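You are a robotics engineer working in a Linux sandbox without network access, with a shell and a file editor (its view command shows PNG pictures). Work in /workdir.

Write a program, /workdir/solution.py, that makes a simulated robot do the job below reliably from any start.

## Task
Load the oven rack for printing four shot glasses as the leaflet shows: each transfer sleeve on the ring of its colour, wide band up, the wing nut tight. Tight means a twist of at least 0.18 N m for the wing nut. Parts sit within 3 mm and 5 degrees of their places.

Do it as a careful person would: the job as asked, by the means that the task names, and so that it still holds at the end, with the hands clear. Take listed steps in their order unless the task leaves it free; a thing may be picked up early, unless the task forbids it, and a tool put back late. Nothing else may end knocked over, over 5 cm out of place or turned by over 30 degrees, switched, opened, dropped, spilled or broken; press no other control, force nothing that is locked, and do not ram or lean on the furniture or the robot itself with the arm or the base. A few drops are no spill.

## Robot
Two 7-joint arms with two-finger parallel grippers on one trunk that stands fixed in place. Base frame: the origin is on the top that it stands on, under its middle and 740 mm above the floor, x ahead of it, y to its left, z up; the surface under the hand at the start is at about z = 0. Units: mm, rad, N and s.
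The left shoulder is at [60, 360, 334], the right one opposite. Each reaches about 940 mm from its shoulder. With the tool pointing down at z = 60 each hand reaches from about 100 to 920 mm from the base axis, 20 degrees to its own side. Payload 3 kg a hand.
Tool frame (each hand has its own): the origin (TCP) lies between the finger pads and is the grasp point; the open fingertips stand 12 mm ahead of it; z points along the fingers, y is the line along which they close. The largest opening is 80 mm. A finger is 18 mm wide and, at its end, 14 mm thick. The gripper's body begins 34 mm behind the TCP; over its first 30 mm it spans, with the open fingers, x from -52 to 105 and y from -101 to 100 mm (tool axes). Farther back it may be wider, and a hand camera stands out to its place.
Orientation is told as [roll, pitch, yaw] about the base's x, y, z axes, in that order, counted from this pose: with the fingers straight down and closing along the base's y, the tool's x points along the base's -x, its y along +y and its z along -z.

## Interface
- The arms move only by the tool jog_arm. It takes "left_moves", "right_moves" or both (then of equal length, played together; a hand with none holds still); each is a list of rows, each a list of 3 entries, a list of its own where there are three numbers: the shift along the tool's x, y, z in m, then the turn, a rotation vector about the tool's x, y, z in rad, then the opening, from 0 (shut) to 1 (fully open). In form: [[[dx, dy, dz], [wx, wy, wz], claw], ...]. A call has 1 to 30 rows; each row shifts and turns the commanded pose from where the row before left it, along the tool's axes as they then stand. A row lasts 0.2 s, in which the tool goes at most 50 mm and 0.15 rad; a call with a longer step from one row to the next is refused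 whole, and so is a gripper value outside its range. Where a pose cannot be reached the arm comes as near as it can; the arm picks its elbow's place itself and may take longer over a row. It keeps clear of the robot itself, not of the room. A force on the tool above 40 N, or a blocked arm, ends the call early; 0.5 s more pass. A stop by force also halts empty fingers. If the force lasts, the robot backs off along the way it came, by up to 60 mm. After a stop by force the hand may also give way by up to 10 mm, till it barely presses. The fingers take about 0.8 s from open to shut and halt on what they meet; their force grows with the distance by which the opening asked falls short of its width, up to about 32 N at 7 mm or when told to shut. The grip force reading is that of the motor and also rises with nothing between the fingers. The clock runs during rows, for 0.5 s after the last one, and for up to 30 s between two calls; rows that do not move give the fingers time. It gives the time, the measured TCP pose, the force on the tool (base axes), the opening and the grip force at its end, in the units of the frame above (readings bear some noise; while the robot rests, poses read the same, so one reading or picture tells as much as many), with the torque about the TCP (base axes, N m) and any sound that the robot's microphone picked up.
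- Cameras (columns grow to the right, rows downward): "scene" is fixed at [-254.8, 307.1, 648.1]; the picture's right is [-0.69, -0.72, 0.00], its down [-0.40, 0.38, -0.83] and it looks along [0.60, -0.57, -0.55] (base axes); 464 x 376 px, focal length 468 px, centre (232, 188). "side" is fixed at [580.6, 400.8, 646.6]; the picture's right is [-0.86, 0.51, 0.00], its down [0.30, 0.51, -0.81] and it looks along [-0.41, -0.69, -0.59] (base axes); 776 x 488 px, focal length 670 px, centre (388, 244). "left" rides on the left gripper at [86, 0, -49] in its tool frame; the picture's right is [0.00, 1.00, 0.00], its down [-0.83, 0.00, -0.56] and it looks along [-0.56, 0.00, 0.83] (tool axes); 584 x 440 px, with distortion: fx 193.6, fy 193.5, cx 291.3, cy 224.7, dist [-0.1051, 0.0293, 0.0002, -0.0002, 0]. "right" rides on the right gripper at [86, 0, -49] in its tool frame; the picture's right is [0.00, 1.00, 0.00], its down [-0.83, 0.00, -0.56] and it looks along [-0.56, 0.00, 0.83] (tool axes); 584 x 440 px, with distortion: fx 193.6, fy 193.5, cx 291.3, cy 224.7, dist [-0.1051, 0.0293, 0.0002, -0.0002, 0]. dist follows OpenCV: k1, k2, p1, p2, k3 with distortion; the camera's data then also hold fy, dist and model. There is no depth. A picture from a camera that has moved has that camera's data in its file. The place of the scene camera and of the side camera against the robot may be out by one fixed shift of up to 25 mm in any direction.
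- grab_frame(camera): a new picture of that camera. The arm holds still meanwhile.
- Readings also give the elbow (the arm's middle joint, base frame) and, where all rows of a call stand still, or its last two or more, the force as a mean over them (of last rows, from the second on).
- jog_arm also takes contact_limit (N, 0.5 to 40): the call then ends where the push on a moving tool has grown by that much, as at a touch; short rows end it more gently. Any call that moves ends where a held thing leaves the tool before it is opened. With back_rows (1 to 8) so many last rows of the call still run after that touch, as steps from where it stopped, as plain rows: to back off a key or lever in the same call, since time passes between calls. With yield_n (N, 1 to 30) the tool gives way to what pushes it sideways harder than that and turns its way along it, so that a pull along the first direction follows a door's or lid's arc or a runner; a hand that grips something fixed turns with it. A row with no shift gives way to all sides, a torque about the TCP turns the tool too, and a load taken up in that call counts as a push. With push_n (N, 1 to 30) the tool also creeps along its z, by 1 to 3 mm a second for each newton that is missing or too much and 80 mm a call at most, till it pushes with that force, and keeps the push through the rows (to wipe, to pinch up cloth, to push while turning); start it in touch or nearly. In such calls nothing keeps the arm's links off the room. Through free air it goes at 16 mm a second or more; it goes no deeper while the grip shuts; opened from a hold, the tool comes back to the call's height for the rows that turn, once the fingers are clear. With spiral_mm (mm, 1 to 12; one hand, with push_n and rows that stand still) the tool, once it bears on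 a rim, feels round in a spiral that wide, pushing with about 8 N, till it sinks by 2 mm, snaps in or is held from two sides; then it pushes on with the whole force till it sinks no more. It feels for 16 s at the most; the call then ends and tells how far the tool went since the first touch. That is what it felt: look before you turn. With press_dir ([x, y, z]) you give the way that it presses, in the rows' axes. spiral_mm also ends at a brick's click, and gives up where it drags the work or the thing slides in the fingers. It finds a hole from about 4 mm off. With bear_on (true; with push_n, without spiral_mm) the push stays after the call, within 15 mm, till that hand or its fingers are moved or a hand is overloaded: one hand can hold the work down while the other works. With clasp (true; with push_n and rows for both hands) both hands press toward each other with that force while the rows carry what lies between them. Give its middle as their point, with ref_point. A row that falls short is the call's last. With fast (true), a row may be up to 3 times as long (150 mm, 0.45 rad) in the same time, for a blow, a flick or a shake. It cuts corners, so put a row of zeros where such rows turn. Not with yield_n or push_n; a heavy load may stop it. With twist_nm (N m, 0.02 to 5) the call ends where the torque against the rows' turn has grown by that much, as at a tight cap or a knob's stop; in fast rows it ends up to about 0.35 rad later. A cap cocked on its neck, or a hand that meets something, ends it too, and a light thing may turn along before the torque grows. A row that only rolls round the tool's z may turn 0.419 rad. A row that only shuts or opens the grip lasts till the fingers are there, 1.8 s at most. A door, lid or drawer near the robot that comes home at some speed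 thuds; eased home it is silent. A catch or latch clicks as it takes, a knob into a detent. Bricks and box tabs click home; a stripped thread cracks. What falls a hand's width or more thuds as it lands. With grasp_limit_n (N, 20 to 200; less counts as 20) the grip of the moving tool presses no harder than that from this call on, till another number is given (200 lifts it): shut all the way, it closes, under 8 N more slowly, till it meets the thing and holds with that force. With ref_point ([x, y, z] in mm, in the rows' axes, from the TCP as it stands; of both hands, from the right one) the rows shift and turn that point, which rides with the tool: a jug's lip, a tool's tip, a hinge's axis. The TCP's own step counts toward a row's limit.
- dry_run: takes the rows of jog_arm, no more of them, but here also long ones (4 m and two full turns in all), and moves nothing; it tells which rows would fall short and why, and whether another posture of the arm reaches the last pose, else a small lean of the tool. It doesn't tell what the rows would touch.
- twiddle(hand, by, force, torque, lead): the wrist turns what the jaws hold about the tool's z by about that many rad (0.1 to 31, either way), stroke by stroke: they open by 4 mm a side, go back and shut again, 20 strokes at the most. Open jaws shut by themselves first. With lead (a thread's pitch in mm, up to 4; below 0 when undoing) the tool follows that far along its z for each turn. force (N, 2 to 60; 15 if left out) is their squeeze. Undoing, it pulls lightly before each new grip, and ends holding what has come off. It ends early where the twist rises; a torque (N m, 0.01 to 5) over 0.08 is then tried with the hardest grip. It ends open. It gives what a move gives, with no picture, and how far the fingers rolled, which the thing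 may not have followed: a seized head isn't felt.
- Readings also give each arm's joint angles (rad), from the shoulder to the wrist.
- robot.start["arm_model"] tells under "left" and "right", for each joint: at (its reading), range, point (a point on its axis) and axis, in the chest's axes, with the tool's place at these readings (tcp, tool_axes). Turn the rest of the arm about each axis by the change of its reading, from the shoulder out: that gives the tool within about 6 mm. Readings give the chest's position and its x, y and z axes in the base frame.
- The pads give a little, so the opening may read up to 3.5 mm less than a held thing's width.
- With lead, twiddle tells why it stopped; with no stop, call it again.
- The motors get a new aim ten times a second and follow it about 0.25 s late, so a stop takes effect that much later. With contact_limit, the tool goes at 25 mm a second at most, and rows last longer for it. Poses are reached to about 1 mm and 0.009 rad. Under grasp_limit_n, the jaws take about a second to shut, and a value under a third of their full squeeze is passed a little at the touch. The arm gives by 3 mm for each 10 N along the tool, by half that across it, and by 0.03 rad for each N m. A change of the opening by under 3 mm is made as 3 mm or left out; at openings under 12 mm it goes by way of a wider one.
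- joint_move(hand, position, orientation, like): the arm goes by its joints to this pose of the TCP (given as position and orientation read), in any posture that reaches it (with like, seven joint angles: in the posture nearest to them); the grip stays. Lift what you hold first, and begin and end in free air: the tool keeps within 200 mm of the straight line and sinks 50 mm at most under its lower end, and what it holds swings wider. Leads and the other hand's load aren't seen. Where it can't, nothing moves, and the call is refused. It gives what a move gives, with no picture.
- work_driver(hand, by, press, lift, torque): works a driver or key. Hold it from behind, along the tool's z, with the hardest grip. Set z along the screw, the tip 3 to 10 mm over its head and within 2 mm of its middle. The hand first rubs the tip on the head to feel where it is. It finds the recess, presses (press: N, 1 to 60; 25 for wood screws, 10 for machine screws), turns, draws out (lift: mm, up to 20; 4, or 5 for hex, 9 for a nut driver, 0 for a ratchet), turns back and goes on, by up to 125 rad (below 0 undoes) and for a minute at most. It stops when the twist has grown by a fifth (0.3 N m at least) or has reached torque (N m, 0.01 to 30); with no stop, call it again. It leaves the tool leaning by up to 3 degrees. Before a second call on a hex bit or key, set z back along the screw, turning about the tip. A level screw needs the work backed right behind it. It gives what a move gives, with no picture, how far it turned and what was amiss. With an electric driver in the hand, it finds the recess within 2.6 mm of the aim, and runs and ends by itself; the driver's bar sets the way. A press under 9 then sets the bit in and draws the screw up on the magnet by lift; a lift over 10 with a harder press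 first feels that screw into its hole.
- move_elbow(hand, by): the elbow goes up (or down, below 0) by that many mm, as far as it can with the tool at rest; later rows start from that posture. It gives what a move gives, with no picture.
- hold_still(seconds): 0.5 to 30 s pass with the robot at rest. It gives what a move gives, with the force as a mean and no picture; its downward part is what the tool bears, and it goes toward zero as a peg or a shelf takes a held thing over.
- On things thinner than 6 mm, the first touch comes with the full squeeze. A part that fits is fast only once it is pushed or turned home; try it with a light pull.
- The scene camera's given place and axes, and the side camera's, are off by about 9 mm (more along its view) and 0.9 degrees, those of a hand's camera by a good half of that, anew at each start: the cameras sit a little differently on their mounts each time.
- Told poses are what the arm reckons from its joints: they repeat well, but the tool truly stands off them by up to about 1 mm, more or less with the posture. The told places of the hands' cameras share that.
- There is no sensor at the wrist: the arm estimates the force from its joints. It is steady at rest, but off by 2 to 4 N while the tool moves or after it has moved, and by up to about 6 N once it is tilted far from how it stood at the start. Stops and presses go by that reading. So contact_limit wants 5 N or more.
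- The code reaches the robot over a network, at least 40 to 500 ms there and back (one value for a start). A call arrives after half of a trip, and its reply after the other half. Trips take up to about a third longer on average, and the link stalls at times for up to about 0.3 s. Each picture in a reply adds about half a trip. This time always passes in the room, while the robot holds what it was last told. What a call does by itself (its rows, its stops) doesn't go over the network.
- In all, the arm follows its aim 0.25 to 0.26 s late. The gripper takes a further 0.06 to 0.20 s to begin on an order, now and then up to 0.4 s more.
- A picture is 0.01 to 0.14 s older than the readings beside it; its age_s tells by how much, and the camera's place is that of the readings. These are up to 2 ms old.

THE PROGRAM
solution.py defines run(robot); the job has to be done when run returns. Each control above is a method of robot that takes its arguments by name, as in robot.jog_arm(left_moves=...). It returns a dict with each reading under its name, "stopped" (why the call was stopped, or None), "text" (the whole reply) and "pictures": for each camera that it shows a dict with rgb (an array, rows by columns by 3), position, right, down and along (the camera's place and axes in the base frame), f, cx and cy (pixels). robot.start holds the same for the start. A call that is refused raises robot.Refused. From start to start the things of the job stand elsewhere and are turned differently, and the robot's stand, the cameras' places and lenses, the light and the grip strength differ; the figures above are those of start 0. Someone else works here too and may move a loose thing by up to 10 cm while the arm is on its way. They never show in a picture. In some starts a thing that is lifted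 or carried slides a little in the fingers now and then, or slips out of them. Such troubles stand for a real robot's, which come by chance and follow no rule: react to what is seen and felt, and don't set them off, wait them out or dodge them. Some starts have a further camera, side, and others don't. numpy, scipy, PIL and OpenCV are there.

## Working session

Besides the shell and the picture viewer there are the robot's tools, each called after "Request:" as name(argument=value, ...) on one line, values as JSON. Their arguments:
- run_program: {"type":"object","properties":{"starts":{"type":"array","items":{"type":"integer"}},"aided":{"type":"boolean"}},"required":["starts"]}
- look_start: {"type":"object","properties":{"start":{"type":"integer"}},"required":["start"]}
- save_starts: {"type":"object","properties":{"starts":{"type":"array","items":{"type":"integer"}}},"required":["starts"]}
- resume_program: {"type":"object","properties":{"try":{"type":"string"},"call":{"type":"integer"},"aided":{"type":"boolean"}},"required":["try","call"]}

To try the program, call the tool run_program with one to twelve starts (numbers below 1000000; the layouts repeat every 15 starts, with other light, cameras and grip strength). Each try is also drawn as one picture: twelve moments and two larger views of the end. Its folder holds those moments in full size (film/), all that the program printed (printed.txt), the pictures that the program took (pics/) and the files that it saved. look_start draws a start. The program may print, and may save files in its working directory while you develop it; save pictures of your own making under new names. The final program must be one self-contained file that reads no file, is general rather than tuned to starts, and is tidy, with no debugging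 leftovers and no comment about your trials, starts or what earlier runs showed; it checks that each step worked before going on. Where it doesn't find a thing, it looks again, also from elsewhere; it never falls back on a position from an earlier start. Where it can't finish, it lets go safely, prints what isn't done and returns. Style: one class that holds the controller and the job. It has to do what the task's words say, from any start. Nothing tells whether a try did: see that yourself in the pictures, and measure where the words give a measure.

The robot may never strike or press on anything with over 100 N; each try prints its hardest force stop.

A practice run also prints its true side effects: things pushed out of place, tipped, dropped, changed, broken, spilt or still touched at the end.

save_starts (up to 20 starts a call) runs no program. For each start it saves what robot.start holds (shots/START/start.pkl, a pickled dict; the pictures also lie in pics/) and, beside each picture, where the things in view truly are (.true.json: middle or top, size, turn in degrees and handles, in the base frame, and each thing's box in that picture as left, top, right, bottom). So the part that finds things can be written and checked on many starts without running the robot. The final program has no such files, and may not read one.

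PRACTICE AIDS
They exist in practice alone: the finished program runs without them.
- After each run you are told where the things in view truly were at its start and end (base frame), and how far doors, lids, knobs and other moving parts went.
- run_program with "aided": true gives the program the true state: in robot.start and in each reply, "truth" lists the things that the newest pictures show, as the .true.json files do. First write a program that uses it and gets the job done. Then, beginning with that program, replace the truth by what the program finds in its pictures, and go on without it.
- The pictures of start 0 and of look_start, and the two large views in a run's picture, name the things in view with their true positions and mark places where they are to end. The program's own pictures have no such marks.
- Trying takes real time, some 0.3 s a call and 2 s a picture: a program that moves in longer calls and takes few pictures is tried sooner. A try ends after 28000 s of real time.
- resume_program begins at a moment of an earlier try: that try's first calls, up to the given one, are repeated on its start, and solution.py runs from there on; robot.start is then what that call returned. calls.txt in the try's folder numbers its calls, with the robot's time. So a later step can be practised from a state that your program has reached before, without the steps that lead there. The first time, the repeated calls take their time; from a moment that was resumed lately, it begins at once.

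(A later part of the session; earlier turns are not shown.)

```bash
cd /workdir; ls; md5sum solution*.py; diff -r src src_final_b; cat /tmp/e251.py; cat /tmp/ends3.py
```

```text
dev
pics
runs
shots
solution.py
solution_final_a.py
solution_final_b.py
src
src_020
src_025
src_027
src_029
src_031
src_033
src_035
src_036
src_040
src_042
src_047
src_055
src_063
src_final_a
src_final_b
start0
tmp
63959c40a8dcf2a0b4ba9e75ec366bfa  solution.py
7f9c22e2ee29f253b63d4dbfc38ad5cf  solution_final_a.py
683269a96826523c38f0bc5b35c7ac39  solution_final_b.py
diff -r src/a_head.py src_final_b/a_head.py
58c58
< ROD_HOLD, WRAP_HOLD, RACK_PLAY = 106., 64., 40.
---
> ROD_HOLD, RACK_PLAY = 106., 40.
diff -r src/d_move.py src_final_b/d_move.py
158,167d157
<     def plan_pinch(self, pads, opening):
<         """The best way for the pads through points that begin above the rack's rod or one of its pegs."""
<         posts, ways = self.posts(), []
<         for pitch in np.radians(PITCHES[:4]):
<             axes = attitude(YAWS, pitch)
<             ease, q = self.postures(pads - apply(axes, PADS)[:, None], axes, opening,
<                                     posts[length(posts[:, :2] - pads[0, :2]) > 8])
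<             ways.append(SimpleNamespace(ease=ease.max(), axes=axes[ease.argmax()], q=q[ease.argmax()]))
<         return max(ways, key=lambda way: way.ease)
< 
diff -r src/e_job.py src_final_b/e_job.py
138,151d137
<     def centre(self, wrap):
<         """Takes up the play between a seated wrap and its peg by a light pinch from outside."""
<         def tcp(height):
<             return self.on_rack(*PEGS[wrap.seat], height) - way.axes @ PADS
< 
<         way = self.plan_pinch(np.array([self.on_rack(*PEGS[wrap.seat], z) for z in (145, WRAP_HOLD)]), 62)
<         if way.ease > .3 and self.travel(way.q):
<             self.grip(62)
<             if (self.sight_rack(self.look()) and self.line(tcp(WRAP_HOLD + 18), way.axes) and self.sight_rack(self.look())
<                     and self.line(tcp(WRAP_HOLD), way.axes, contact_limit=7) and self.line(tcp(WRAP_HOLD), way.axes)):
<                 self.grip(51)
<                 self.grip(62)
<             self.line(tcp(145), way.axes)
< 
186,187d171
<             if goal.seat and part.name == 'wrap':
<                 self.centre(part)
285,287c269,277
<         here = self.rack.foot[:2]
<         way = self.plan_pinch(np.array([(*here, 150), (*here, ROD_HOLD), (*to, ROD_HOLD), (*to, 150)]), 30)
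<         if way.ease < .15 or not self.travel(way.q):
---
>         best = (.15,)
>         posts = self.posts()
>         posts = posts[length(posts[:, :2] - self.rack.foot[:2]) > 8]
>         for pitch in np.radians([34, 26, 42, 50]):
>             axes = attitude(YAWS, pitch)
>             pads = np.array([(*self.rack.foot[:2], 150), (*self.rack.foot[:2], ROD_HOLD), (*to, ROD_HOLD), (*to, 150)])
>             ease, q = self.postures(pads - apply(axes, PADS)[:, None], axes, 30, posts)
>             best = max(best, (ease.max(), axes[ease.argmax()], q[ease.argmax()]), key=lambda option: option[0])
>         if len(best) == 1 or not self.travel(best[2]):
292,293c282,283
<         start, there, lead = self.rack.foot, np.array([*to, 0.]), ROD_HOLD * UP - way.axes @ PADS
<         if self.line(start + lead + 30 * UP, way.axes) and self.line(start + lead, way.axes, contact_limit=7):
---
>         start, there, lead = self.rack.foot, np.array([*to, 0.]), ROD_HOLD * UP - best[1] @ PADS
>         if self.line(start + lead + 30 * UP, best[1]) and self.line(start + lead, best[1], contact_limit=7):
301c291
<         self.line(foot + lead + 45 * UP, way.axes)
---
>         self.line(foot + lead + 45 * UP, best[1])
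x.rack = thing('rack', (293, -384, 0), np.radians(1)); x.home = x.rack.foot[:2]; x.opening['right'] = 18.; x.opening['left'] = 80.
x.parts = [x.goal(n, s) for n in ('glass', 'sleeve', 'wrap') for s in PEGS]
for p in x.parts:
    if p.name == 'sleeve': p.colour = p.seat
x.survey()
def tell(tag):
    x.look(); say('   ==', tag, sorted((t['centre'][:2], t['name'].split()[-1], t.get('tilt')) for t in rec.truth if t['name'].split()[-1] in ('wrap', 'sleeve', 'glass', 'rack')))
tell('before')
wraps = [p for p in x.parts if p.name == 'wrap']
for w in wraps:
    x.centre(w); tell('centred ' + w.seat)
for w in wraps:
  for off in (3.5, -3.5):
    way = x.plan_pinch(np.array([x.on_rack(*PEGS[w.seat], z) for z in (145, WRAP_HOLD)]), 62)
    if way.ease > .3 and x.travel(way.q):
        t = x.on_rack(*PEGS[w.seat], WRAP_HOLD) - way.axes @ PADS
        x.line(t, way.axes); x.grip(51); x.line(t + off * way.axes[:, 1], way.axes); x.grip(62); x.line(t + 80 * UP); tell('pushed %s %s' % (w.seat, off * way.axes[:2, 1]))
        x.centre(w); tell('centred ' + w.seat)
import numpy as np
# rack(x,y,yaw); glasses; sleeves orange,pink,green,blue; wraps; cross(x,y,yaw); nut
D={
230:((282,-382,-92),[(324,-427),(326,-340),(237,-424),(241,-337)],[(240,-337),(236,-423),(323,-426),(326,-341)],[(323,-425),(326,-342),(237,-423),(240,-337)],(281,-382,-3),(282,-382)),
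231:((277,-397,-85),[(324,-436),(316,-350),(237,-444),(231,-358)],[(232,-358),(237,-445),(323,-435),(315,-349)],[(323,-435),(237,-446),(315,-348),(231,-358)],(277,-396,6),(277,-397)),
232:((272,-292,-81),[(308,-243),(320,-327),(222,-255),(235,-341)],[(223,-256),(235,-341),(320,-328),(309,-242)],[(308,-243),(320,-329),(235,-341),(223,-255)],(272,-291,99),(272,-292)),
233:((273,-368,-93),[(319,-327),(313,-413),(228,-408),(232,-323)],[(232,-323),(228,-409),(313,-413),(319,-326)],[(313,-412),(319,-326),(232,-323),(228,-409)],(273,-369,-3),(273,-368)),
234:((264,-369,-90),[(307,-412),(307,-326),(221,-411),(221,-325)],[(221,-325),(220,-412),(306,-411),(307,-325)],[(306,-411),(306,-325),(220,-412),(221,-324)],(264,-369,0),(264,-369)),
235:((281,-381,-92),[(322,-426),(326,-340),(236,-422),(241,-336)],[(240,-336),(237,-422),(322,-426),(326,-340)],[(323,-425),(326,-340),(237,-422),(240,-336)],(282,-381,-2),(281,-381)),
236:((293,-384,-89),[(337,-426),(336,-341),(251,-428),(250,-342)],[(249,-341),(250,-428),(336,-426),(336,-341)],[(336,-425),(335,-341),(250,-429),(249,-340)],(293,-383,1),(293,-384)),
237:((284,-390,-93),[(324,-436),(328,-349),(243,-344),(239,-430)],[(244,-344),(238,-431),(324,-435),(328,-350)],[(323,-434),(329,-350),(238,-431),(243,-343)],(283,-390,-93),(284,-390)),
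238:((276,-383,-90),[(319,-426),(320,-340),(233,-425),(233,-339)],[(233,-339),(232,-425),(319,-426),(321,-339)],[(319,-425),(320,-339),(232,-425),(233,-339)],(276,-383,-1),(276,-383)),
239:((285,-390,-87),[(330,-431),(325,-345),(244,-436),(239,-350)],[(240,-349),(243,-435),(329,-430),(324,-345)],[(329,-430),(325,-346),(244,-436),(240,-349)],(285,-390,3),(285,-390)),
240:((254,-265,-90),[(297,-222),(296,-309),(210,-309),(211,-222)],[(211,-222),(211,-308),(297,-309),(298,-223)],[(298,-223),(297,-309),(211,-223),(210,-308)],(255,-265,0),(254,-265)),
241:((292,-394,-91),[(334,-438),(335,-352),(248,-437),(249,-351)],[(250,-351),(248,-437),(334,-438),(334,-352)],[(334,-438),(247,-437),(333,-352),(250,-350)],(292,-394,-1),(292,-394))}
D.update({
242:((272,-267,-93),[(317,-226),(231,-223),(227,-309),(314,-313)],[(231,-223),(227,-309),(313,-312),(316,-226)],[(313,-311),(316,-226),(231,-223),(227,-308)],(272,-267,-3),(272,-267)),
243:((281,-381,-86),[(326,-420),(320,-335),(235,-341),(241,-426)],[(235,-340),(242,-426),(325,-420),(320,-334)],[(320,-334),(325,-420),(242,-427),(235,-340)],(280,-381,4),(281,-381)),
244:((285,-395,-92),[(325,-440),(329,-353),(240,-435),(244,-350)],[(244,-350),(240,-436),(325,-440),(329,-352)],[(324,-440),(329,-352),(240,-437),(244,-349)],(284,-395,-2),(285,-395)),
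245:((283,-383,-93),[(324,-427),(328,-343),(238,-424),(242,-338)],[(242,-337),(239,-424),(323,-427),(327,-343)],[(323,-427),(327,-343),(239,-425),(242,-338)],(283,-383,-3),(283,-383)),
246:((277,-398,-85),[(323,-437),(317,-352),(238,-444),(231,-359)],[(231,-360),(238,-443),(323,-437),(317,-352)],[(324,-436),(238,-443),(316,-351),(231,-360)],(277,-397,5),(277,-398)),
247:((271,-291,-81),[(307,-242),(320,-327),(236,-340),(222,-254)],[(222,-254),(237,-341),(321,-327),(308,-242)],[(309,-243),(320,-327),(236,-340),(221,-253)],(271,-291,9),(271,-291)),
248:((274,-371,-93),[(315,-416),(320,-331),(233,-326),(229,-413)],[(234,-327),(230,-413),(315,-416),(320,-330)],[(319,-330),(315,-415),(230,-413),(233,-327)],(275,-371,-3),(274,-371)),
249:((264,-366,-91),[(306,-410),(306,-324),(220,-409),(221,-323)],[(221,-322),(220,-409),(306,-409),(306,-324)],[(305,-408),(305,-325),(220,-409),(221,-323)],(264,-366,-1),(264,-366)),
250:((281,-382,-92),[(323,-427),(326,-341),(236,-422),(240,-337)],[(240,-337),(237,-423),(322,-427),(326,-341)],[(322,-427),(325,-342),(237,-423),(240,-337)],(281,-382,-2),(281,-382)),
251:((293,-384,-89),[(337,-425),(335,-340),(251,-427),(249,-342)],[(250,-342),(251,-427),(338,-425),(336,-341)],[(337,-423),(335,-342),(251,-428),(250,-341)],(294,-383,1),(293,-384)),
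252:((284,-392,-94),[(323,-438),(331,-352),(245,-346),(238,-431)],[(245,-346),(238,-432),(323,-438),(330,-352)],[(323,-437),(330,-352),(238,-432),(245,-346)],(284,-391,-94),(284,-392)),
253:((282,-383,-90),[(325,-425),(324,-340),(239,-426),(238,-340)],[(239,-340),(239,-426),(325,-425),(324,-341)],[(325,-425),(325,-341),(239,-426),(239,-339)],(282,-382,0),(282,-383))})
for s,(r,g,sl,w,c,n) in D.items():
    a=np.radians(r[2]+90); R=np.array([[np.cos(a),-np.sin(a)],[np.sin(a),np.cos(a)]])
    P=np.array([(-43,43),(-43,-43),(43,-43),(43,43)])@R.T+r[:2]
    near=lambda L:np.linalg.norm(np.array(L)[:,None]-P,axis=2).min(0).max()
    print(s,'glass %.1f sleeve %.1f wrap %.1f cross %.1f/%d deg nut %.1f'%(near(g),np.linalg.norm(np.array(sl)-P,axis=1).max(),near(w),np.hypot(c[0]-r[0],c[1]-r[1]),abs((c[2]-r[2]+45)%90-45),np.hypot(n[0]-r[0],n[1]-r[1])))
O={k:[] for k in 'gsw'}
for s,(r,g,sl,w,c,n) in D.items():
    a=np.radians(r[2]+90); R=np.array([[np.cos(a),-np.sin(a)],[np.sin(a),np.cos(a)]])
    P=np.array([(-43,43),(-43,-43),(43,-43),(43,43)])@R.T+r[:2]
    for k,L in zip('gsw',(g,sl,w)):
        L=np.array(L); O[k].append(L[np.linalg.norm(L[:,None]-P,axis=2).argmin(0)]-P)
for k in O: print(k,'mean',np.mean(O[k],0).round(1).tolist(),'sd',np.std(O[k],0).round(1).tolist())
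```

```bash
cd /workdir; cp solution_final_b.py solution.py; cat src/a_head.py; cat src/e_job.py
```

```text
"""Loads the oven rack: glasses, transfer sleeves, wraps, hold-down cross, wing nut.

Lengths are in mm, angles in rad, places in the base frame.
"""
from copy import copy
from itertools import product
from types import SimpleNamespace

import cv2
import numpy as np
from scipy.spatial import cKDTree
from scipy.spatial.transform import Rotation

# The right arm. The left one is its mirror image in y, at the same joint angles.
SIDE = {'right': 1., 'left': -1.}
OTHER = {'right': 'left', 'left': 'right'}
SHOULDER = np.array([60., -360., 334.])
UPPER_ARM = np.array([82.5, 0., 316.])
FOREARM = np.array([-82.5, 0., 384.])
WRIST_TO_TCP = np.array([-88., 0., 207.])
JOINT_LOW = np.array([-2.862, -1.728, -2.862, .105, -2.862, -.46, -3.648])
JOINT_HIGH = np.array([2.862, 1.728, 2.862, 3.037, 2.862, 3.124, 2.077])
PARKED = np.array([0., -.6, 0., 2., 0., 2.2, 0.])
AWAY = np.array([.15, -.7, 0., 1.5, 0., 2., 0.])
DOWN = np.diag([-1., 1., -1.])
UP = np.array([0., 0., 1.])

# Each link as runs of balls in its own frame: first ball, last ball (x, y, z, radius), count.
LINKS = [np.vstack([np.linspace(*run) for run in link]) for link in (
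    [((0, 0, -320, 72), (0, 0, -215, 58), 4), ((-80, 0, -300, 75), (-30, 0, -260, 62), 2)],
    [((0, 0, -190, 56), (0, 0, -110, 56), 3), ((0, -20, -75, 56), (0, -72, 0, 57), 4),
     ((0, -40, 0, 56), (0, 0, 0, 56), 2)],
    [((0, 0, 190, 56), (0, 0, 110, 56), 3), ((0, 20, 75, 56), (0, 72, 0, 57), 4)],
    [((0, 0, 235, 56), (82.5, 56, 316, 56), 4)],
    [((0, -56, 0, 56), (0, -10, 0, 56), 2), ((-30, -35, 30, 56), (-82.5, 0, 120, 56), 4)],
    [((0, 0, -240, 56), (0, 20, -195, 50), 2), ((0, 55, -160, 40), (0, 88, -60, 36), 4),
     ((0, 80, 0, 50), (0, 55, 0, 50), 2)],
    [((0, 0, 0, 50), (-88, 0, 0, 50), 4), ((-88, 0, -52, 46), (-88, 0, 25, 46), 3)],
    [((0, 0, -130, 46), (0, -60, -122, 25), 2), ((0, -72, -85, 31), (0, 75, -85, 31), 6),
     ((0, -77, -60, 25), (0, 77, -60, 25), 7), ((-37, 0, -62, 19), (-30, 0, -75, 24), 2),
     ((50, 0, -80, 10), (88, 0, -60, 20), 2)])]
PALM = np.vstack([np.linspace((x, -92, -42, 8.5), (x, 92, -42, 8.5), 13) for x in (-10, 10)]
                 + [np.linspace((-47, -12, -48, 6), (-47, 12, -48, 6), 3)])
FINGER = np.array([(-4, 7, 6, 7), (4, 7, 6, 7), (0, 8, -5, 9), (0, 14, -17, 10), (0, 17, -29, 10)], float)
MAST = np.vstack([np.linspace((0, 0, 90, 40), (-150, 0, 790, 45), 14), [(0, 0, 30, 60), (55, 0, 105, 40), (-145, 0, 920, 90)]])
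# The hand and the arm's stand with the margins by which the robot keeps them apart.
HAND_ZONE = np.vstack([np.linspace((0, -75, -51, 49), (0, 75, -51, 49), 7), np.linspace((0, -47, -6, 39), (0, 47, -6, 39), 3)])
STAND_ZONE = np.vstack([np.linspace((73, -360, 70, 70), (73, -360, 110, 70), 3),
                        np.linspace((60, -360, 180, 51), (60, -360, 334, 51), 6)])
PADS = np.array([0., 0., 5.])
EYE = np.array([86., 0., -49.])
YAWS = np.arange(48) * np.pi / 24
NO_BALLS = np.zeros((0, 4))

# The rack in its own frame.
PLATE, PLATE_HALF, RING_RADIUS, PEG_TOP, ROD_TOP = 8., 85., 36.8, 38., 118.
PEGS = {'blue': (43., 43.), 'green': (43., -43.), 'orange': (-43., 43.), 'pink': (-43., -43.)}
ROD_HOLD, WRAP_HOLD, RACK_PLAY = 106., 64., 40.
NUT_SEAT, SNUG, TIGHT, ASKEW = 104., .2, .34, .044

# Seeing: the part of the picture above the gripper's body, the searched area, and chroma by colour.
FRAME = np.array([584., 408.])
AREA, CELL = (-20., 700., -760., 80.), 1.5
TINTS = {'blue': (-.48, .48), 'green': (-.67, -.25), 'orange': (.58, -.42), 'pink': (.72, .38), 'brass': (.25, -.8)}

# The widths, in pixels, of the rounds of a search for an outline.
SEARCH = (6, 4, 2.5, 1.5, 1.5)

# Heights on a sleeve: its wide band, and its picture, which the wrap covers.
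BAND, MOTIF = (64., 68.), (30., 40., 50., 58.)

# Places of the hand camera (x, y, z) with the hand's yaw and pitch in degrees; those for the rack count from it.
HIGH_STATIONS = [(330, -430, 450, 0, 5), (270, -340, 450, 0, 8), (330, -250, 450, 0, 5), (290, -110, 450, 0, 10),
                 (240, -160, 420, 50, 34), (290, -290, 420, 0, 34), (390, -370, 420, 0, 32), (280, -450, 420, -35, 34)]
RACK_STATIONS = [(30, -40, 260, -45, 40), (90, 0, 250, 0, 52), (10, 0, 230, 0, 30), (30, 50, 260, 55, 40)]
SPARE_STATIONS = [(230, -480, 300, 0, 34), (390, -480, 300, 0, 34), (420, -340, 300, 0, 34), (400, -200, 300, 0, 34),
                  (230, -170, 300, 45, 34)]
END_STATIONS = [(150, 210), (190, 310), (-150, 210), (-190, 310)]
# The wrist keeps ahead of this x. Posts stand in for what lies beyond the searched area or has not been looked at yet.
BEHIND = -110.
BEYOND = np.array([(230, 250, 170, 100), (450, 250, 170, 100), (720, 200, 130, 290), (720, 400, 130, 290)], float)
UNSEEN = np.array([(x, y, 50, 110 if x < 600 else 290) for x in range(180, 720, 90) for y in range(-640, 100, 90)], float)


def sort(height, radius, hold, opening, width, entry, seat, **more):
    """A sort of part. hold: the pads' height on it; entry, release, seat: heights of its foot on the rack."""
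    usual = dict(aside=0., squeeze=0., release=seat, fold=len(YAWS), soft=False)
    return SimpleNamespace(height=height, radius=radius, hold=hold, opening=opening, width=width,
                           entry=entry, seat=seat, **{**usual, **more})


SORTS = {
    'glass': sort(80., 19., 70., 54., 37.3, PEG_TOP, PLATE),
    'sleeve': sort(74., 20.5, 66., 56., 41., 88., PLATE, squeeze=39.5, soft=True),
    'wrap': sort(64., 26., 58., 18., 6.3, 88., PLATE, aside=24., release=46., soft=True),
    'cross': sort(16., 13., 16., 40., 25., ROD_TOP, 88., fold=4),
    'nut': sort(22., 9., 13., 34., 17., ROD_TOP, 111., fold=2)}

# Holds, the best first. On a standing part: the tool's pitch against it, in degrees. On a part that lies on its side:
# the pads' share of its height, and that pitch. There a wrap is taken across, not by its wall.
PITCHES = (34, 42, 26, 50, 15, 58, 0, 66, 76, 86, -10, -20)
LYING_HOLDS = ((.8, 68), (.8, 78), (.8, -50), (.8, -56), (.8, 88), (.65, -48), (.6, 80),
               (.5, 105), (.5, -75), (.2, 105), (.2, -90), (.2, 124), (.2, -105))
# Ways to turn a tipped nut, and to move one in any pose: the tool's yaw against the nut's lean, and its pitch at taking
# and at setting down, in degrees.
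RIGHTINGS = [(180, -10, 58), (180, -20, 50), (0, 32, -36), (0, 46, -24), (180, -25, 66), (0, 46, -46), (180, -25, 58),
             (0, 46, -36), (180, 8, 66)]
REMOVALS = [(skew + facing, pitch, pitch) for skew in (0, 15, -15, 90, 75, -75, 30, -30, 60, -60, 45, -45)
            for pitch in (15, 34, 0, 46, -20) for facing in (180, 0)]
ACROSS = dict(aside=0., opening=68., width=36., squeeze=36.)


class Unfinished(Exception):
    """The job cannot go on."""

    # ---- handling one part ----

    def carry_to(self, foot, yaw, **options):
        """Moves the hand straight so that its part is square to the table at a place; False if it does not get there."""
        axes = turn(2, yaw) @ turn(1, self.held.lean) @ self.held.axes.T
        tcp = foot - axes @ self.held.foot
        return self.line(tcp, axes, **options) and length(self.pose()[0] - tcp) < 4

    def held_pose(self):
        tcp, axes = self.pose()
        return tcp + axes @ self.held.foot, axes @ self.held.axes

    def hangs(self):
        """Whether the fingers still have their part."""
        return abs(self.reading('width') - self.held.sort.width) < 3.5 and self.reading('finger_force') > 1.2

    def has_slid(self):
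        return (PADS - self.held.foot) @ self.held.axes[:, 2] > self.held.sort.hold + 4

    def measure_held(self, view):
        """Finds how the part sits in the fingers."""
        held, (tcp, tool), view = self.held, self.pose(), copy(view)
        up, view.load = held.axes[:, 2], NO_BALLS
        frame = np.stack([np.cross((0, 1, 0), up), (0, 1, 0), up], 1)
        spread = (2, 1, 1, .5, 1.5, .001 if held.name in ROUND else 2)

        def in_hand(p):
            spin = Rotation.from_rotvec(frame @ p[3:] / 50).as_matrix()
            return PADS + spin @ (held.foot - PADS) + frame @ p[:3], spin @ held.axes

        def fit(guess):
            def stage(p):
                foot, axes = in_hand(guess + p)
                return view, tcp + tool @ foot, tool @ axes

            fitted, quality = match([(held.name, NO_BALLS, stage)], spread, SEARCH)
            return quality, guess + fitted

        quality, change = fit(np.zeros(6))
        if quality < .55:
            guesses = product(range(5, -21, -5), (-10, 0, 10), (0,) if held.name in ROUND else (-6.5, 0, 6.5))
            fits = [fit(np.array([0, 0, drop, 0., tilt, spin])) for drop, tilt, spin in guesses]
            merits = [found - .004 * (abs(p[2]) + abs(p[5])) - .012 * abs(p[4]) for found, p in fits]
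            if max(merits) > quality + .04:
                quality, change = fit(fits[np.argmax(merits)][1])
        if quality > .33:
            held.foot, held.axes = in_hand(change)

    def sight(self, part):
        """Looks whether a loose part is still about where it was, and takes over its place."""
        found = self.refit(part, [self.look()], (6, 4, 2.5, 1.5))
        if found.quality > .35:
            put(part, found.foot, found.axes)
        return found.quality > .35

    def fetch(self, part, hold):
        """Takes a part from the table; True once it hangs in the fingers at the hover."""
        sort, way, axes = hold.sort, hold.pick, attitude(hold.pick.yaw, hold.pick.pitch)
        if not self.travel(way.q):
            return False
        self.grip(sort.opening)
        grasp, start = thing(part.name, PADS, part.yaw, part.lean), part.yaw
        grasp.axes, grasp.sort = axes.T @ grasp.axes, sort
        grasp.foot = PADS - sort.hold * grasp.axes[:, 2] - (0, hold.side * sort.aside, 0)

        def reach(height, **options):
            tool = part.axes @ grasp.axes.T
            tcp = part.foot + height * UP - tool @ grasp.foot
            return self.line(tcp, tool, **options) and length(self.pose()[0] - tcp) < 4

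        care = dict(contact_limit=10) if self.leeway else {}
        there = self.sight(part) and reach(25, **care) and self.sight(part) and reach(22, **care) and reach(0, contact_limit=7)
        self.held = grasp
        if there:
            self.grip(sort.squeeze)
            there = self.hangs()
        if not there:
            self.grip(sort.opening)
        foot = self.held_pose()[0]
        self.carry_to(np.array([*foot[:2], max(foot[2], clear_height(part))]), part.yaw, step=8.)
        self.carry_to(way.hover, start)
        if there and self.hangs():
            self.parts = [other for other in self.parts if other is not part]
            self.measure_held(self.look())
            return True
        self.held = None
        return False

    def aim(self, seat):
        """Measures the rack and the held part in one picture; gives the place for its foot, or None if the rack is gone."""
        view = self.look()
        self.measure_held(view)
        rings = self.rack.foot + np.vstack(SHAPES['rack'].rims) @ self.rack.axes.T
        if not self.sight_rack(view, rise=1) and in_sight(view, rings, self.blockers()).mean() > .25:
            return None
        return self.goal(self.held.name, seat).foot

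    def insert(self, seat, yaw):
        """Lowers the held part onto its peg or rod; True once it is down."""
        sort = SORTS[self.held.name]
        for attempt in range(4):
            for _ in range(4):
                foot = self.aim(seat)
                if foot is None or not self.hangs():
                    return False
                above = foot + (sort.entry + 7 - sort.seat) * UP
                now, axes = self.held_pose()
                if length((now - above) * (1, 1, .1)) < .5 and length(axes[:2, 2]) < .02:
                    break
                if not self.carry_to(above, yaw) and self.now['stopped']:
                    return False
            down = foot + (sort.release - sort.seat) * UP
            if self.carry_to(above - 11 * UP, yaw, step=2.5, contact_limit=6):
                self.carry_to(down - 1.5 * UP, yaw, contact_limit=6)
            elif attempt and not sort.soft:
                self.jog([(np.zeros(3), np.zeros(3))] * 3, push_n=8, spiral_mm=3, press_dir=(-UP @ self.pose()[1]).tolist())
                self.measure_held(self.look())
                self.carry_to(self.held_pose()[0], yaw)
            if self.held_pose()[0][2] < down[2] + min((sort.entry - sort.release) / 3, 7):
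                return True
            self.carry_to(above, yaw, step=8.)
        return False

    def square(self, yaw):
        """Turns the seated cross back by as much as it has turned in the fingers."""
        self.measure_held(self.look())
        (tcp, tool), axes = self.pose(), self.held_pose()[1]
        self.line(tcp, turn(2, fold(yaw - np.arctan2(axes[1, 0], axes[0, 0]))) @ tool)

    def stand(self, foot, yaw):
        """Lowers the held part onto the table; True once it is down."""
        self.measure_held(self.look())
        self.carry_to(foot + 25 * UP, yaw)
        self.carry_to(foot - UP, yaw, contact_limit=6)
        return self.held_pose()[0][2] < foot[2] + 20

    def centre(self, wrap):
        """Takes up the play between a seated wrap and its peg by a light pinch from outside."""
        def tcp(height):
            return self.on_rack(*PEGS[wrap.seat], height) - way.axes @ PADS

        way = self.plan_pinch(np.array([self.on_rack(*PEGS[wrap.seat], z) for z in (145, WRAP_HOLD)]), 62)
        if way.ease > .3 and self.travel(way.q):
            self.grip(62)
            if (self.sight_rack(self.look()) and self.line(tcp(WRAP_HOLD + 18), way.axes) and self.sight_rack(self.look())
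                    and self.line(tcp(WRAP_HOLD), way.axes, contact_limit=7) and self.line(tcp(WRAP_HOLD), way.axes)):
                self.grip(51)
                self.grip(62)
            self.line(tcp(145), way.axes)

    def deliver(self, part, goal, way, yaw):
        """Takes the held part to a place, lets go of it there and draws back; True if it is seen there."""
        sort = self.held.sort
        if not (self.travel(way.q) and self.hangs()):
            return False
        self.held.lean = goal.lean
        down = self.insert(goal.seat, yaw) if goal.seat else self.stand(goal.foot, yaw)
        foot = self.held_pose()[0]
        if down and goal.seat and part.name == 'cross':
            self.square(yaw)
        if down:
            self.grip(sort.opening)
        self.carry_to(np.array([*foot[:2], max(foot[2], clear_height(goal))]), yaw)
        self.carry_to(way.hover, yaw)
        if not down:
            return False
        self.held, part.seat, part.lean = None, goal.seat, goal.lean
        view, foot[2] = self.look(), goal.foot[2]
        spins = np.arange(-12, 12) * np.pi / 48 if part.name == 'cross' else [0.]
        found = max((self.refit(thing(part.name, foot, yaw + spin, goal.lean), [view]) for spin in spins),
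                    key=lambda fit: fit.quality)
        put(part, foot, found.axes)
< truncated lines 288-357 >
...s[-1], holds(part), posts)
            for way in ways if access > best.ease else ():
                points = np.array([way.start + 140 * UP, way.start, way.end, way.end + 110 * UP])
                ease, q = self.postures(np.tile(points, (len(way.axes), 1, 1)), way.axes, way.opening, posts)
                gap = ball_gap(placed(hand_balls(self.hand, way.opening), way.axes, way.start), balls_of(part))
                ease = np.minimum(ease, access) * (gap > way.margin)
                if ease.max() > best.ease:
                    best, way.ease, way.q, way.axes = way, ease.max(), q[ease.argmax()], way.axes[ease.argmax()]
        return best

    def nudge(self, part):
        """Gets a fallen part into the open without lifting it; False if there is no way to."""
        way = self.plan_nudge(part, self.posts(part))
        if way.ease < .04:
            return False
        self.mishaps.append(way.q)
        self.grip(way.opening)
        if self.travel(way.q):
            if self.line(way.start, way.axes, contact_limit=7):
                self.line(way.end, way.axes, contact_limit=7)
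                self.grip(min(way.opening, 2 * SORTS[part.name].radius - 2))
                self.grip(way.opening)
            self.line(self.pose()[0] + 110 * UP)
        return True

    def plan_clearing(self, part):
        """A loose neighbour that keeps the hand from a part, a free spot for it, and the hold; or None."""
        others = sorted((other for other in self.parts if not other.seat and other is not part),
                        key=lambda other: length(other.foot - middle_of(part)))
        rooms = [self.posts(part, *others[:count]) for count in range(5)]
        gains = np.diff([self.access(part, holds(part), posts) or min(self.plan_nudge(part, posts).ease, .3) for posts in rooms])
        for other in (other for other, gain in zip(others, gains) if gain > .15):
            for spot in self.free_spots(other):
                stop = thing(other.name, spot, other.yaw)
                away = length(spot - middle_of(part)) > max(160, length(other.foot - middle_of(part)) + 40)
                hold = away and self.plan_transfer(other, stop)
                if hold:
                    return other, stop, hold
        return None

    def shift_rack(self, to):
        """Lifts the rack a little by its rod and stands it at a place close by; True if it is seen afterwards."""
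        here = self.rack.foot[:2]
        way = self.plan_pinch(np.array([(*here, 150), (*here, ROD_HOLD), (*to, ROD_HOLD), (*to, 150)]), 30)
        if way.ease < .15 or not self.travel(way.q):
            return True
        self.grip(30)
        if not self.sight_rack(self.look()):
            return False
        start, there, lead = self.rack.foot, np.array([*to, 0.]), ROD_HOLD * UP - way.axes @ PADS
        if self.line(start + lead + 30 * UP, way.axes) and self.line(start + lead, way.axes, contact_limit=7):
            self.grip(0, grasp_limit_n=20)
            if self.grip(0, grasp_limit_n=200) > 4:
                self.line(start + lead + 7 * UP, step=3.)
                self.line(there + lead + 7 * UP, step=4.)
                self.line(there + lead - UP, step=2.)
            self.grip(30)
        foot = (self.pose()[0] - lead) * (1, 1, 0)
        self.line(foot + lead + 45 * UP, way.axes)
        self.shifted = self.shifted + (foot - start)[:2]
        self.move_rack(thing('rack', foot, self.rack.yaw))
        return self.sight_rack(self.look())

    def make_room(self):
        """Shifts the rack if that brings its pegs into better reach."""
        for _ in range(3):
            to = self.plan_rack_shift()
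            if to is None or self.shift_rack(to):
                return
            self.survey()

    # ---- the wing nut ----

    def floor_ways(self, spot, yaws, pitch, posts):
        """For each tool yaw, the way straight down until the open hand is just above a spot on the table."""
        axes = attitude(yaws, np.radians(pitch))
        balls = placed(hand_balls(self.hand, 60), axes[0], np.zeros(3))
        tcp = np.array([*spot[:2], max(1 - (balls[:, 2] - balls[:, 3]).min(), 1.2 + abs(axes[0, 2]) @ (9, 0, 12))])
        ease, q = self.postures(np.tile([tcp + 130 * UP, tcp], (len(yaws), 1, 1)), axes, 60, posts)
        return [SimpleNamespace(tcp=tcp, axes=axes[k], ease=ease[k], q=q[k]) for k in range(len(yaws))]

    def plan_rescue(self, nut):
        """The ways to take a dropped nut and to set it down where it can be turned again, if possible nearer to upright."""
        posts, yaw = self.posts(nut), np.arctan2(-nut.axes[0, 0], nut.axes[1, 0])
        yaw += np.pi * (nut.axes[:, 2] @ heading(yaw) < 0)
        posts[length(posts[:, :2] - nut.foot[:2]) < 120, 2:] -= self.leeway
        spots = self.free_spots(nut)
        rightings = sorted(RIGHTINGS * bool(nut.lean), key=lambda way: max(np.degrees(nut.lean) - abs(way[2] - way[1]), 30))
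        for skew, before, after in rightings + REMOVALS:
            pick, = self.floor_ways(nut.foot + 16 * nut.axes[:, 2], [yaw + np.radians(skew)], before, posts)
            best = (0, None)
            for spot in spots if pick.ease > .1 else ():
                again = self.floor_ways(spot, YAWS + np.radians(RIGHTINGS[0][0] - skew), RIGHTINGS[0][1], posts)
                again = np.mean([np.roll(np.clip([way.ease for way in again], 0, .6), k) for k in range(-3, 4)], 0)
                for place, later in zip(self.floor_ways(spot, YAWS, after, posts), again):
                    best = max(best, ((place.ease > .1) * (min(place.ease, .4) + later), place), key=lambda option: option[0])
            if best[0]:
                return pick, best[1]
        return None, None

    def rescue(self, nut):
        """Takes a dropped nut, by the tips of its wings if it can, and sets it down better; False if there is no way to."""
        pick, place = self.plan_rescue(nut)
        if not (pick and self.travel(pick.q)):
            return False
        self.grip(60)
        if all(self.line(pick.tcp + height * UP, pick.axes, contact_limit=7) for height in (25, 1)):
            self.line(pick.tcp - 2.8 * UP, pick.axes, step=.3)
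            self.grip(0)
        self.line(self.pose()[0] + 130 * UP)
        for way in (place, pick):
            if 1.5 < self.reading('width') < 50 and self.travel(way.q):
                self.line(way.tcp + 2 * UP, way.axes, contact_limit=6)
                self.grip(60)
                self.line(way.tcp + 130 * UP)
        return True

    def plan_turning(self, nut):
        """The yaw and posture above the nut from which the hand, pointing down, can roll by half a turn."""
        points = np.tile(nut.foot + np.outer([75, 16, 8], UP), (len(YAWS), 1, 1))
        posts = self.posts(nut)
        ease, q = self.postures(points, attitude(YAWS, 0), 56, posts[length(posts[:, :2] - nut.foot[:2]) > 8], np.pi + .1)
        return SimpleNamespace(ease=ease.max(), q=q[ease.argmax()], yaw=YAWS[ease.argmax()])

    def nut_views(self, way):
        """Three pictures over half a turn of the hand above the nut."""
        if not self.travel(way.q):
            raise Unfinished('the hand has no way to the wing nut')
        views = [self.look()]
        for _ in range(2):
            self.roll(np.pi / 2)
            views.append(self.look())
        return views

    def spot_nut(self, views):
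        """The nut's height and yaw on its rod, by its colour."""
        yaws, feet = np.arange(0, np.pi, .05), self.rack.foot + np.outer(np.arange(92, 122, .5), UP)
        points = feet[:, None, None] + BRASS @ inverse(turn(2, yaws))
        score = np.mean([sample(likeness(chroma(view.rgb) - view.white, 'brass').astype(np.float32), project(view, points))
                         for view in views], (0, 3))
        height, yaw = np.unravel_index(cv2.GaussianBlur(score, (0, 0), 1.5).argmax(), score.shape)
        if score[height, yaw] < .6:
            raise Unfinished('the wing nut is not to be seen on its rod')
        return thing('nut', feet[height], yaws[yaw], seat='rod')

    def run_down(self, tcp, spare):
        """Turns the nut by half turns until it holds the twist twice running. spare: the roll left for the first stroke."""
        stalls, twist = 0, 0.
        for _ in range(40):
            if self.grip(0) < 10:
                break
            made = self.roll(spare, .13, twist_nm=.3)
            stalls = stalls + 1 if self.now['stopped'] and made < .25 else 0
            if self.now['stopped']:
                made += self.roll(min(spare - made, .1), .05)
            spare, loaded = spare - made, self.reading('wrist_torque')[2]
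            self.grip(56)
            before, twist = twist, loaded - self.reading('wrist_torque')[2]
            if before > SNUG and twist > TIGHT and made < 1 or stalls == 4:
                return True
            if spare < .1:
                spare -= self.roll(-np.pi)
                self.line(tcp, attitude(self.reading('orientation')[2], 0))
        self.grip(56)
        return False

    def tighten(self):
        """Tightens the wing nut with the left hand, which has the room to roll above it."""
        if not self.travel(AWAY):
            raise Unfinished('the right arm cannot make room at the wing nut')
        self.hand = 'left'
        way = self.plan_turning(next(part for part in self.parts if part.name == 'nut'))
        if way.ease <= 0:
            raise Unfinished('the hand has no room to turn the wing nut')
        self.grip(56)
        views = self.nut_views(way)
        self.find_rack(views)
        nut = loose = self.spot_nut(views)
        for _ in range(3):
            spare = (nut.yaw - way.yaw) % np.pi
            self.roll(-spare)
            tcp, axes = self.on_rack(0, 0, NUT_SEAT + 15.5), attitude(way.yaw + spare - np.pi, 0)
            tight = self.line(tcp + 32 * UP, axes) and self.line(tcp, axes, contact_limit=7) and self.run_down(tcp, spare)
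            self.line(self.pose()[0] + 65 * UP)
            nut = self.spot_nut(self.nut_views(way))
            if tight and nut.foot[2] < max(NUT_SEAT + 2, loose.foot[2] - 6):
                return
        raise Unfinished('the wing nut is not tight')

    # ---- the job ----

    def seats(self, name):
        """The places of a sort on the rack, the nearest to the arm first."""
        if name in ('cross', 'nut'):
            return ['rod']
        return sorted(PEGS, key=lambda colour: length((self.on_rack(*PEGS[colour], 0) - SHOULDER)[:2]))

    def goal(self, name, seat):
        return thing(name, self.on_rack(*PEGS.get(seat, (0, 0)), SORTS[name].seat),
                     self.rack.yaw + np.pi / 4 * (name == 'cross'), seat=seat)

    def in_place(self, part):
        """Whether a part is on its seat, and the cross square over the glasses."""
        return part.seat and (part.name != 'cross' or abs(fold(part.yaw - self.goal('cross', 'rod').yaw, np.pi / 2)) < ASKEW)

    def open_seats(self, name):
        taken = [part.seat for part in self.parts if part.name == name and self.in_place(part)]
        return [seat for seat in self.seats(name) if seat not in taken]

    def plan_next(self, name):
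        """The handiest transfer that brings a part of a sort nearer to one of the open seats; or None."""
        loose = sorted((part for part in self.parts if part.name == name and not self.in_place(part)),
                       key=lambda part: -length((part.foot - SHOULDER)[:2]))
        pairs = [(part, self.goal(name, seat)) for seat in self.open_seats(name)
                 for part in loose if part.colour in (False, seat) and not (part.lean and name == 'nut')]
        if not pairs:
            return None
        options = []
        for part, goal in pairs if name == 'sleeve' else pairs[:len(loose)]:
            hold = None if part.lean and name == 'wrap' else self.plan_transfer(part, goal)
            options.append((hold.ease if hold else -1, part, goal, hold))
            if options[-1][0] > .5:
                break
        ease, part, goal, hold = max(options, key=lambda option: option[0])
        if ease < .25 and not part.seat:
            goal, hold = self.relay(part, goal, max(ease + .15, 0)) or (goal, hold)
        return (part, goal, hold) if hold else self.plan_clearing(part)

    def load_next(self, name):
        """Makes the next transfer, at need with less than the usual margins; False if the table has to be surveyed."""
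        last_resort = self.rescue if name == 'nut' else self.nudge
        for leeway in (0., 2., 4.):
            self.leeway = leeway
            plan = self.plan_next(name)
            done = plan and self.transfer(*plan)
            if plan or any(last_resort(part) for part in self.parts if part.name == name):
                break
        self.leeway = 0.
        return done

    def inspect(self, name):
        """Whether all parts of a sort are seen on their seats from around the rack."""
        views = self.views_from(RACK_STATIONS, self.rack.foot)
        return all(self.shows(part, views) for part in self.parts if part.name == name)

    def load_all(self, name):
        """One step of the leaflet."""
        setbacks, place = 0, None
        for _ in range(24):
            if name != 'nut' and (place is None or length(self.rack.foot - place) > 10):
                self.make_room()
                place = self.rack.foot
            if not self.open_seats(name):
                if name == 'nut' or self.inspect(name):
                    return
            elif self.load_next(name):
                continue
            setbacks += 1
            if setbacks > 9:
                break
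            self.survey(name)
            if not self.open_seats(name):
                return
        raise Unfinished(f'a {name} is not to be seen' if self.missing(name) else f'a {name} would not go on the rack')

    def withdraw(self):
        """Stands down whatever is still held and takes the hand out of the way."""
        if self.held and self.hangs():
            self.line(self.pose()[0] - self.held_pose()[0][2] * UP, contact_limit=6)
            self.grip(self.held.sort.opening)
        self.held, tcp = None, self.pose()[0]
        self.line(np.array([*tcp[:2], max(tcp[2], 180)]), contact_limit=15)
        self.travel(PARKED)

    def run(self):
        steps = ['the glasses', 'the sleeves', 'the wraps', 'the cross', 'the wing nut', 'tightening it']
        try:
            for hand in SIDE:
                self.hand = hand
                self.line(np.array([*self.pose()[0][:2], max(self.pose()[0][2], 380)]))
            self.travel(PARKED)
            self.hand = 'right'
            self.survey()
            for name in SORTS:
                self.load_all(name)
                steps.pop(0)
            self.tighten()
            print('The rack is loaded and the wing nut is tight.')
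        except (Unfinished, self.robot.Refused) as reason:
            print(f'Stopped: {reason}. Not done: {", ".join(steps)}.')
        self.withdraw()
```

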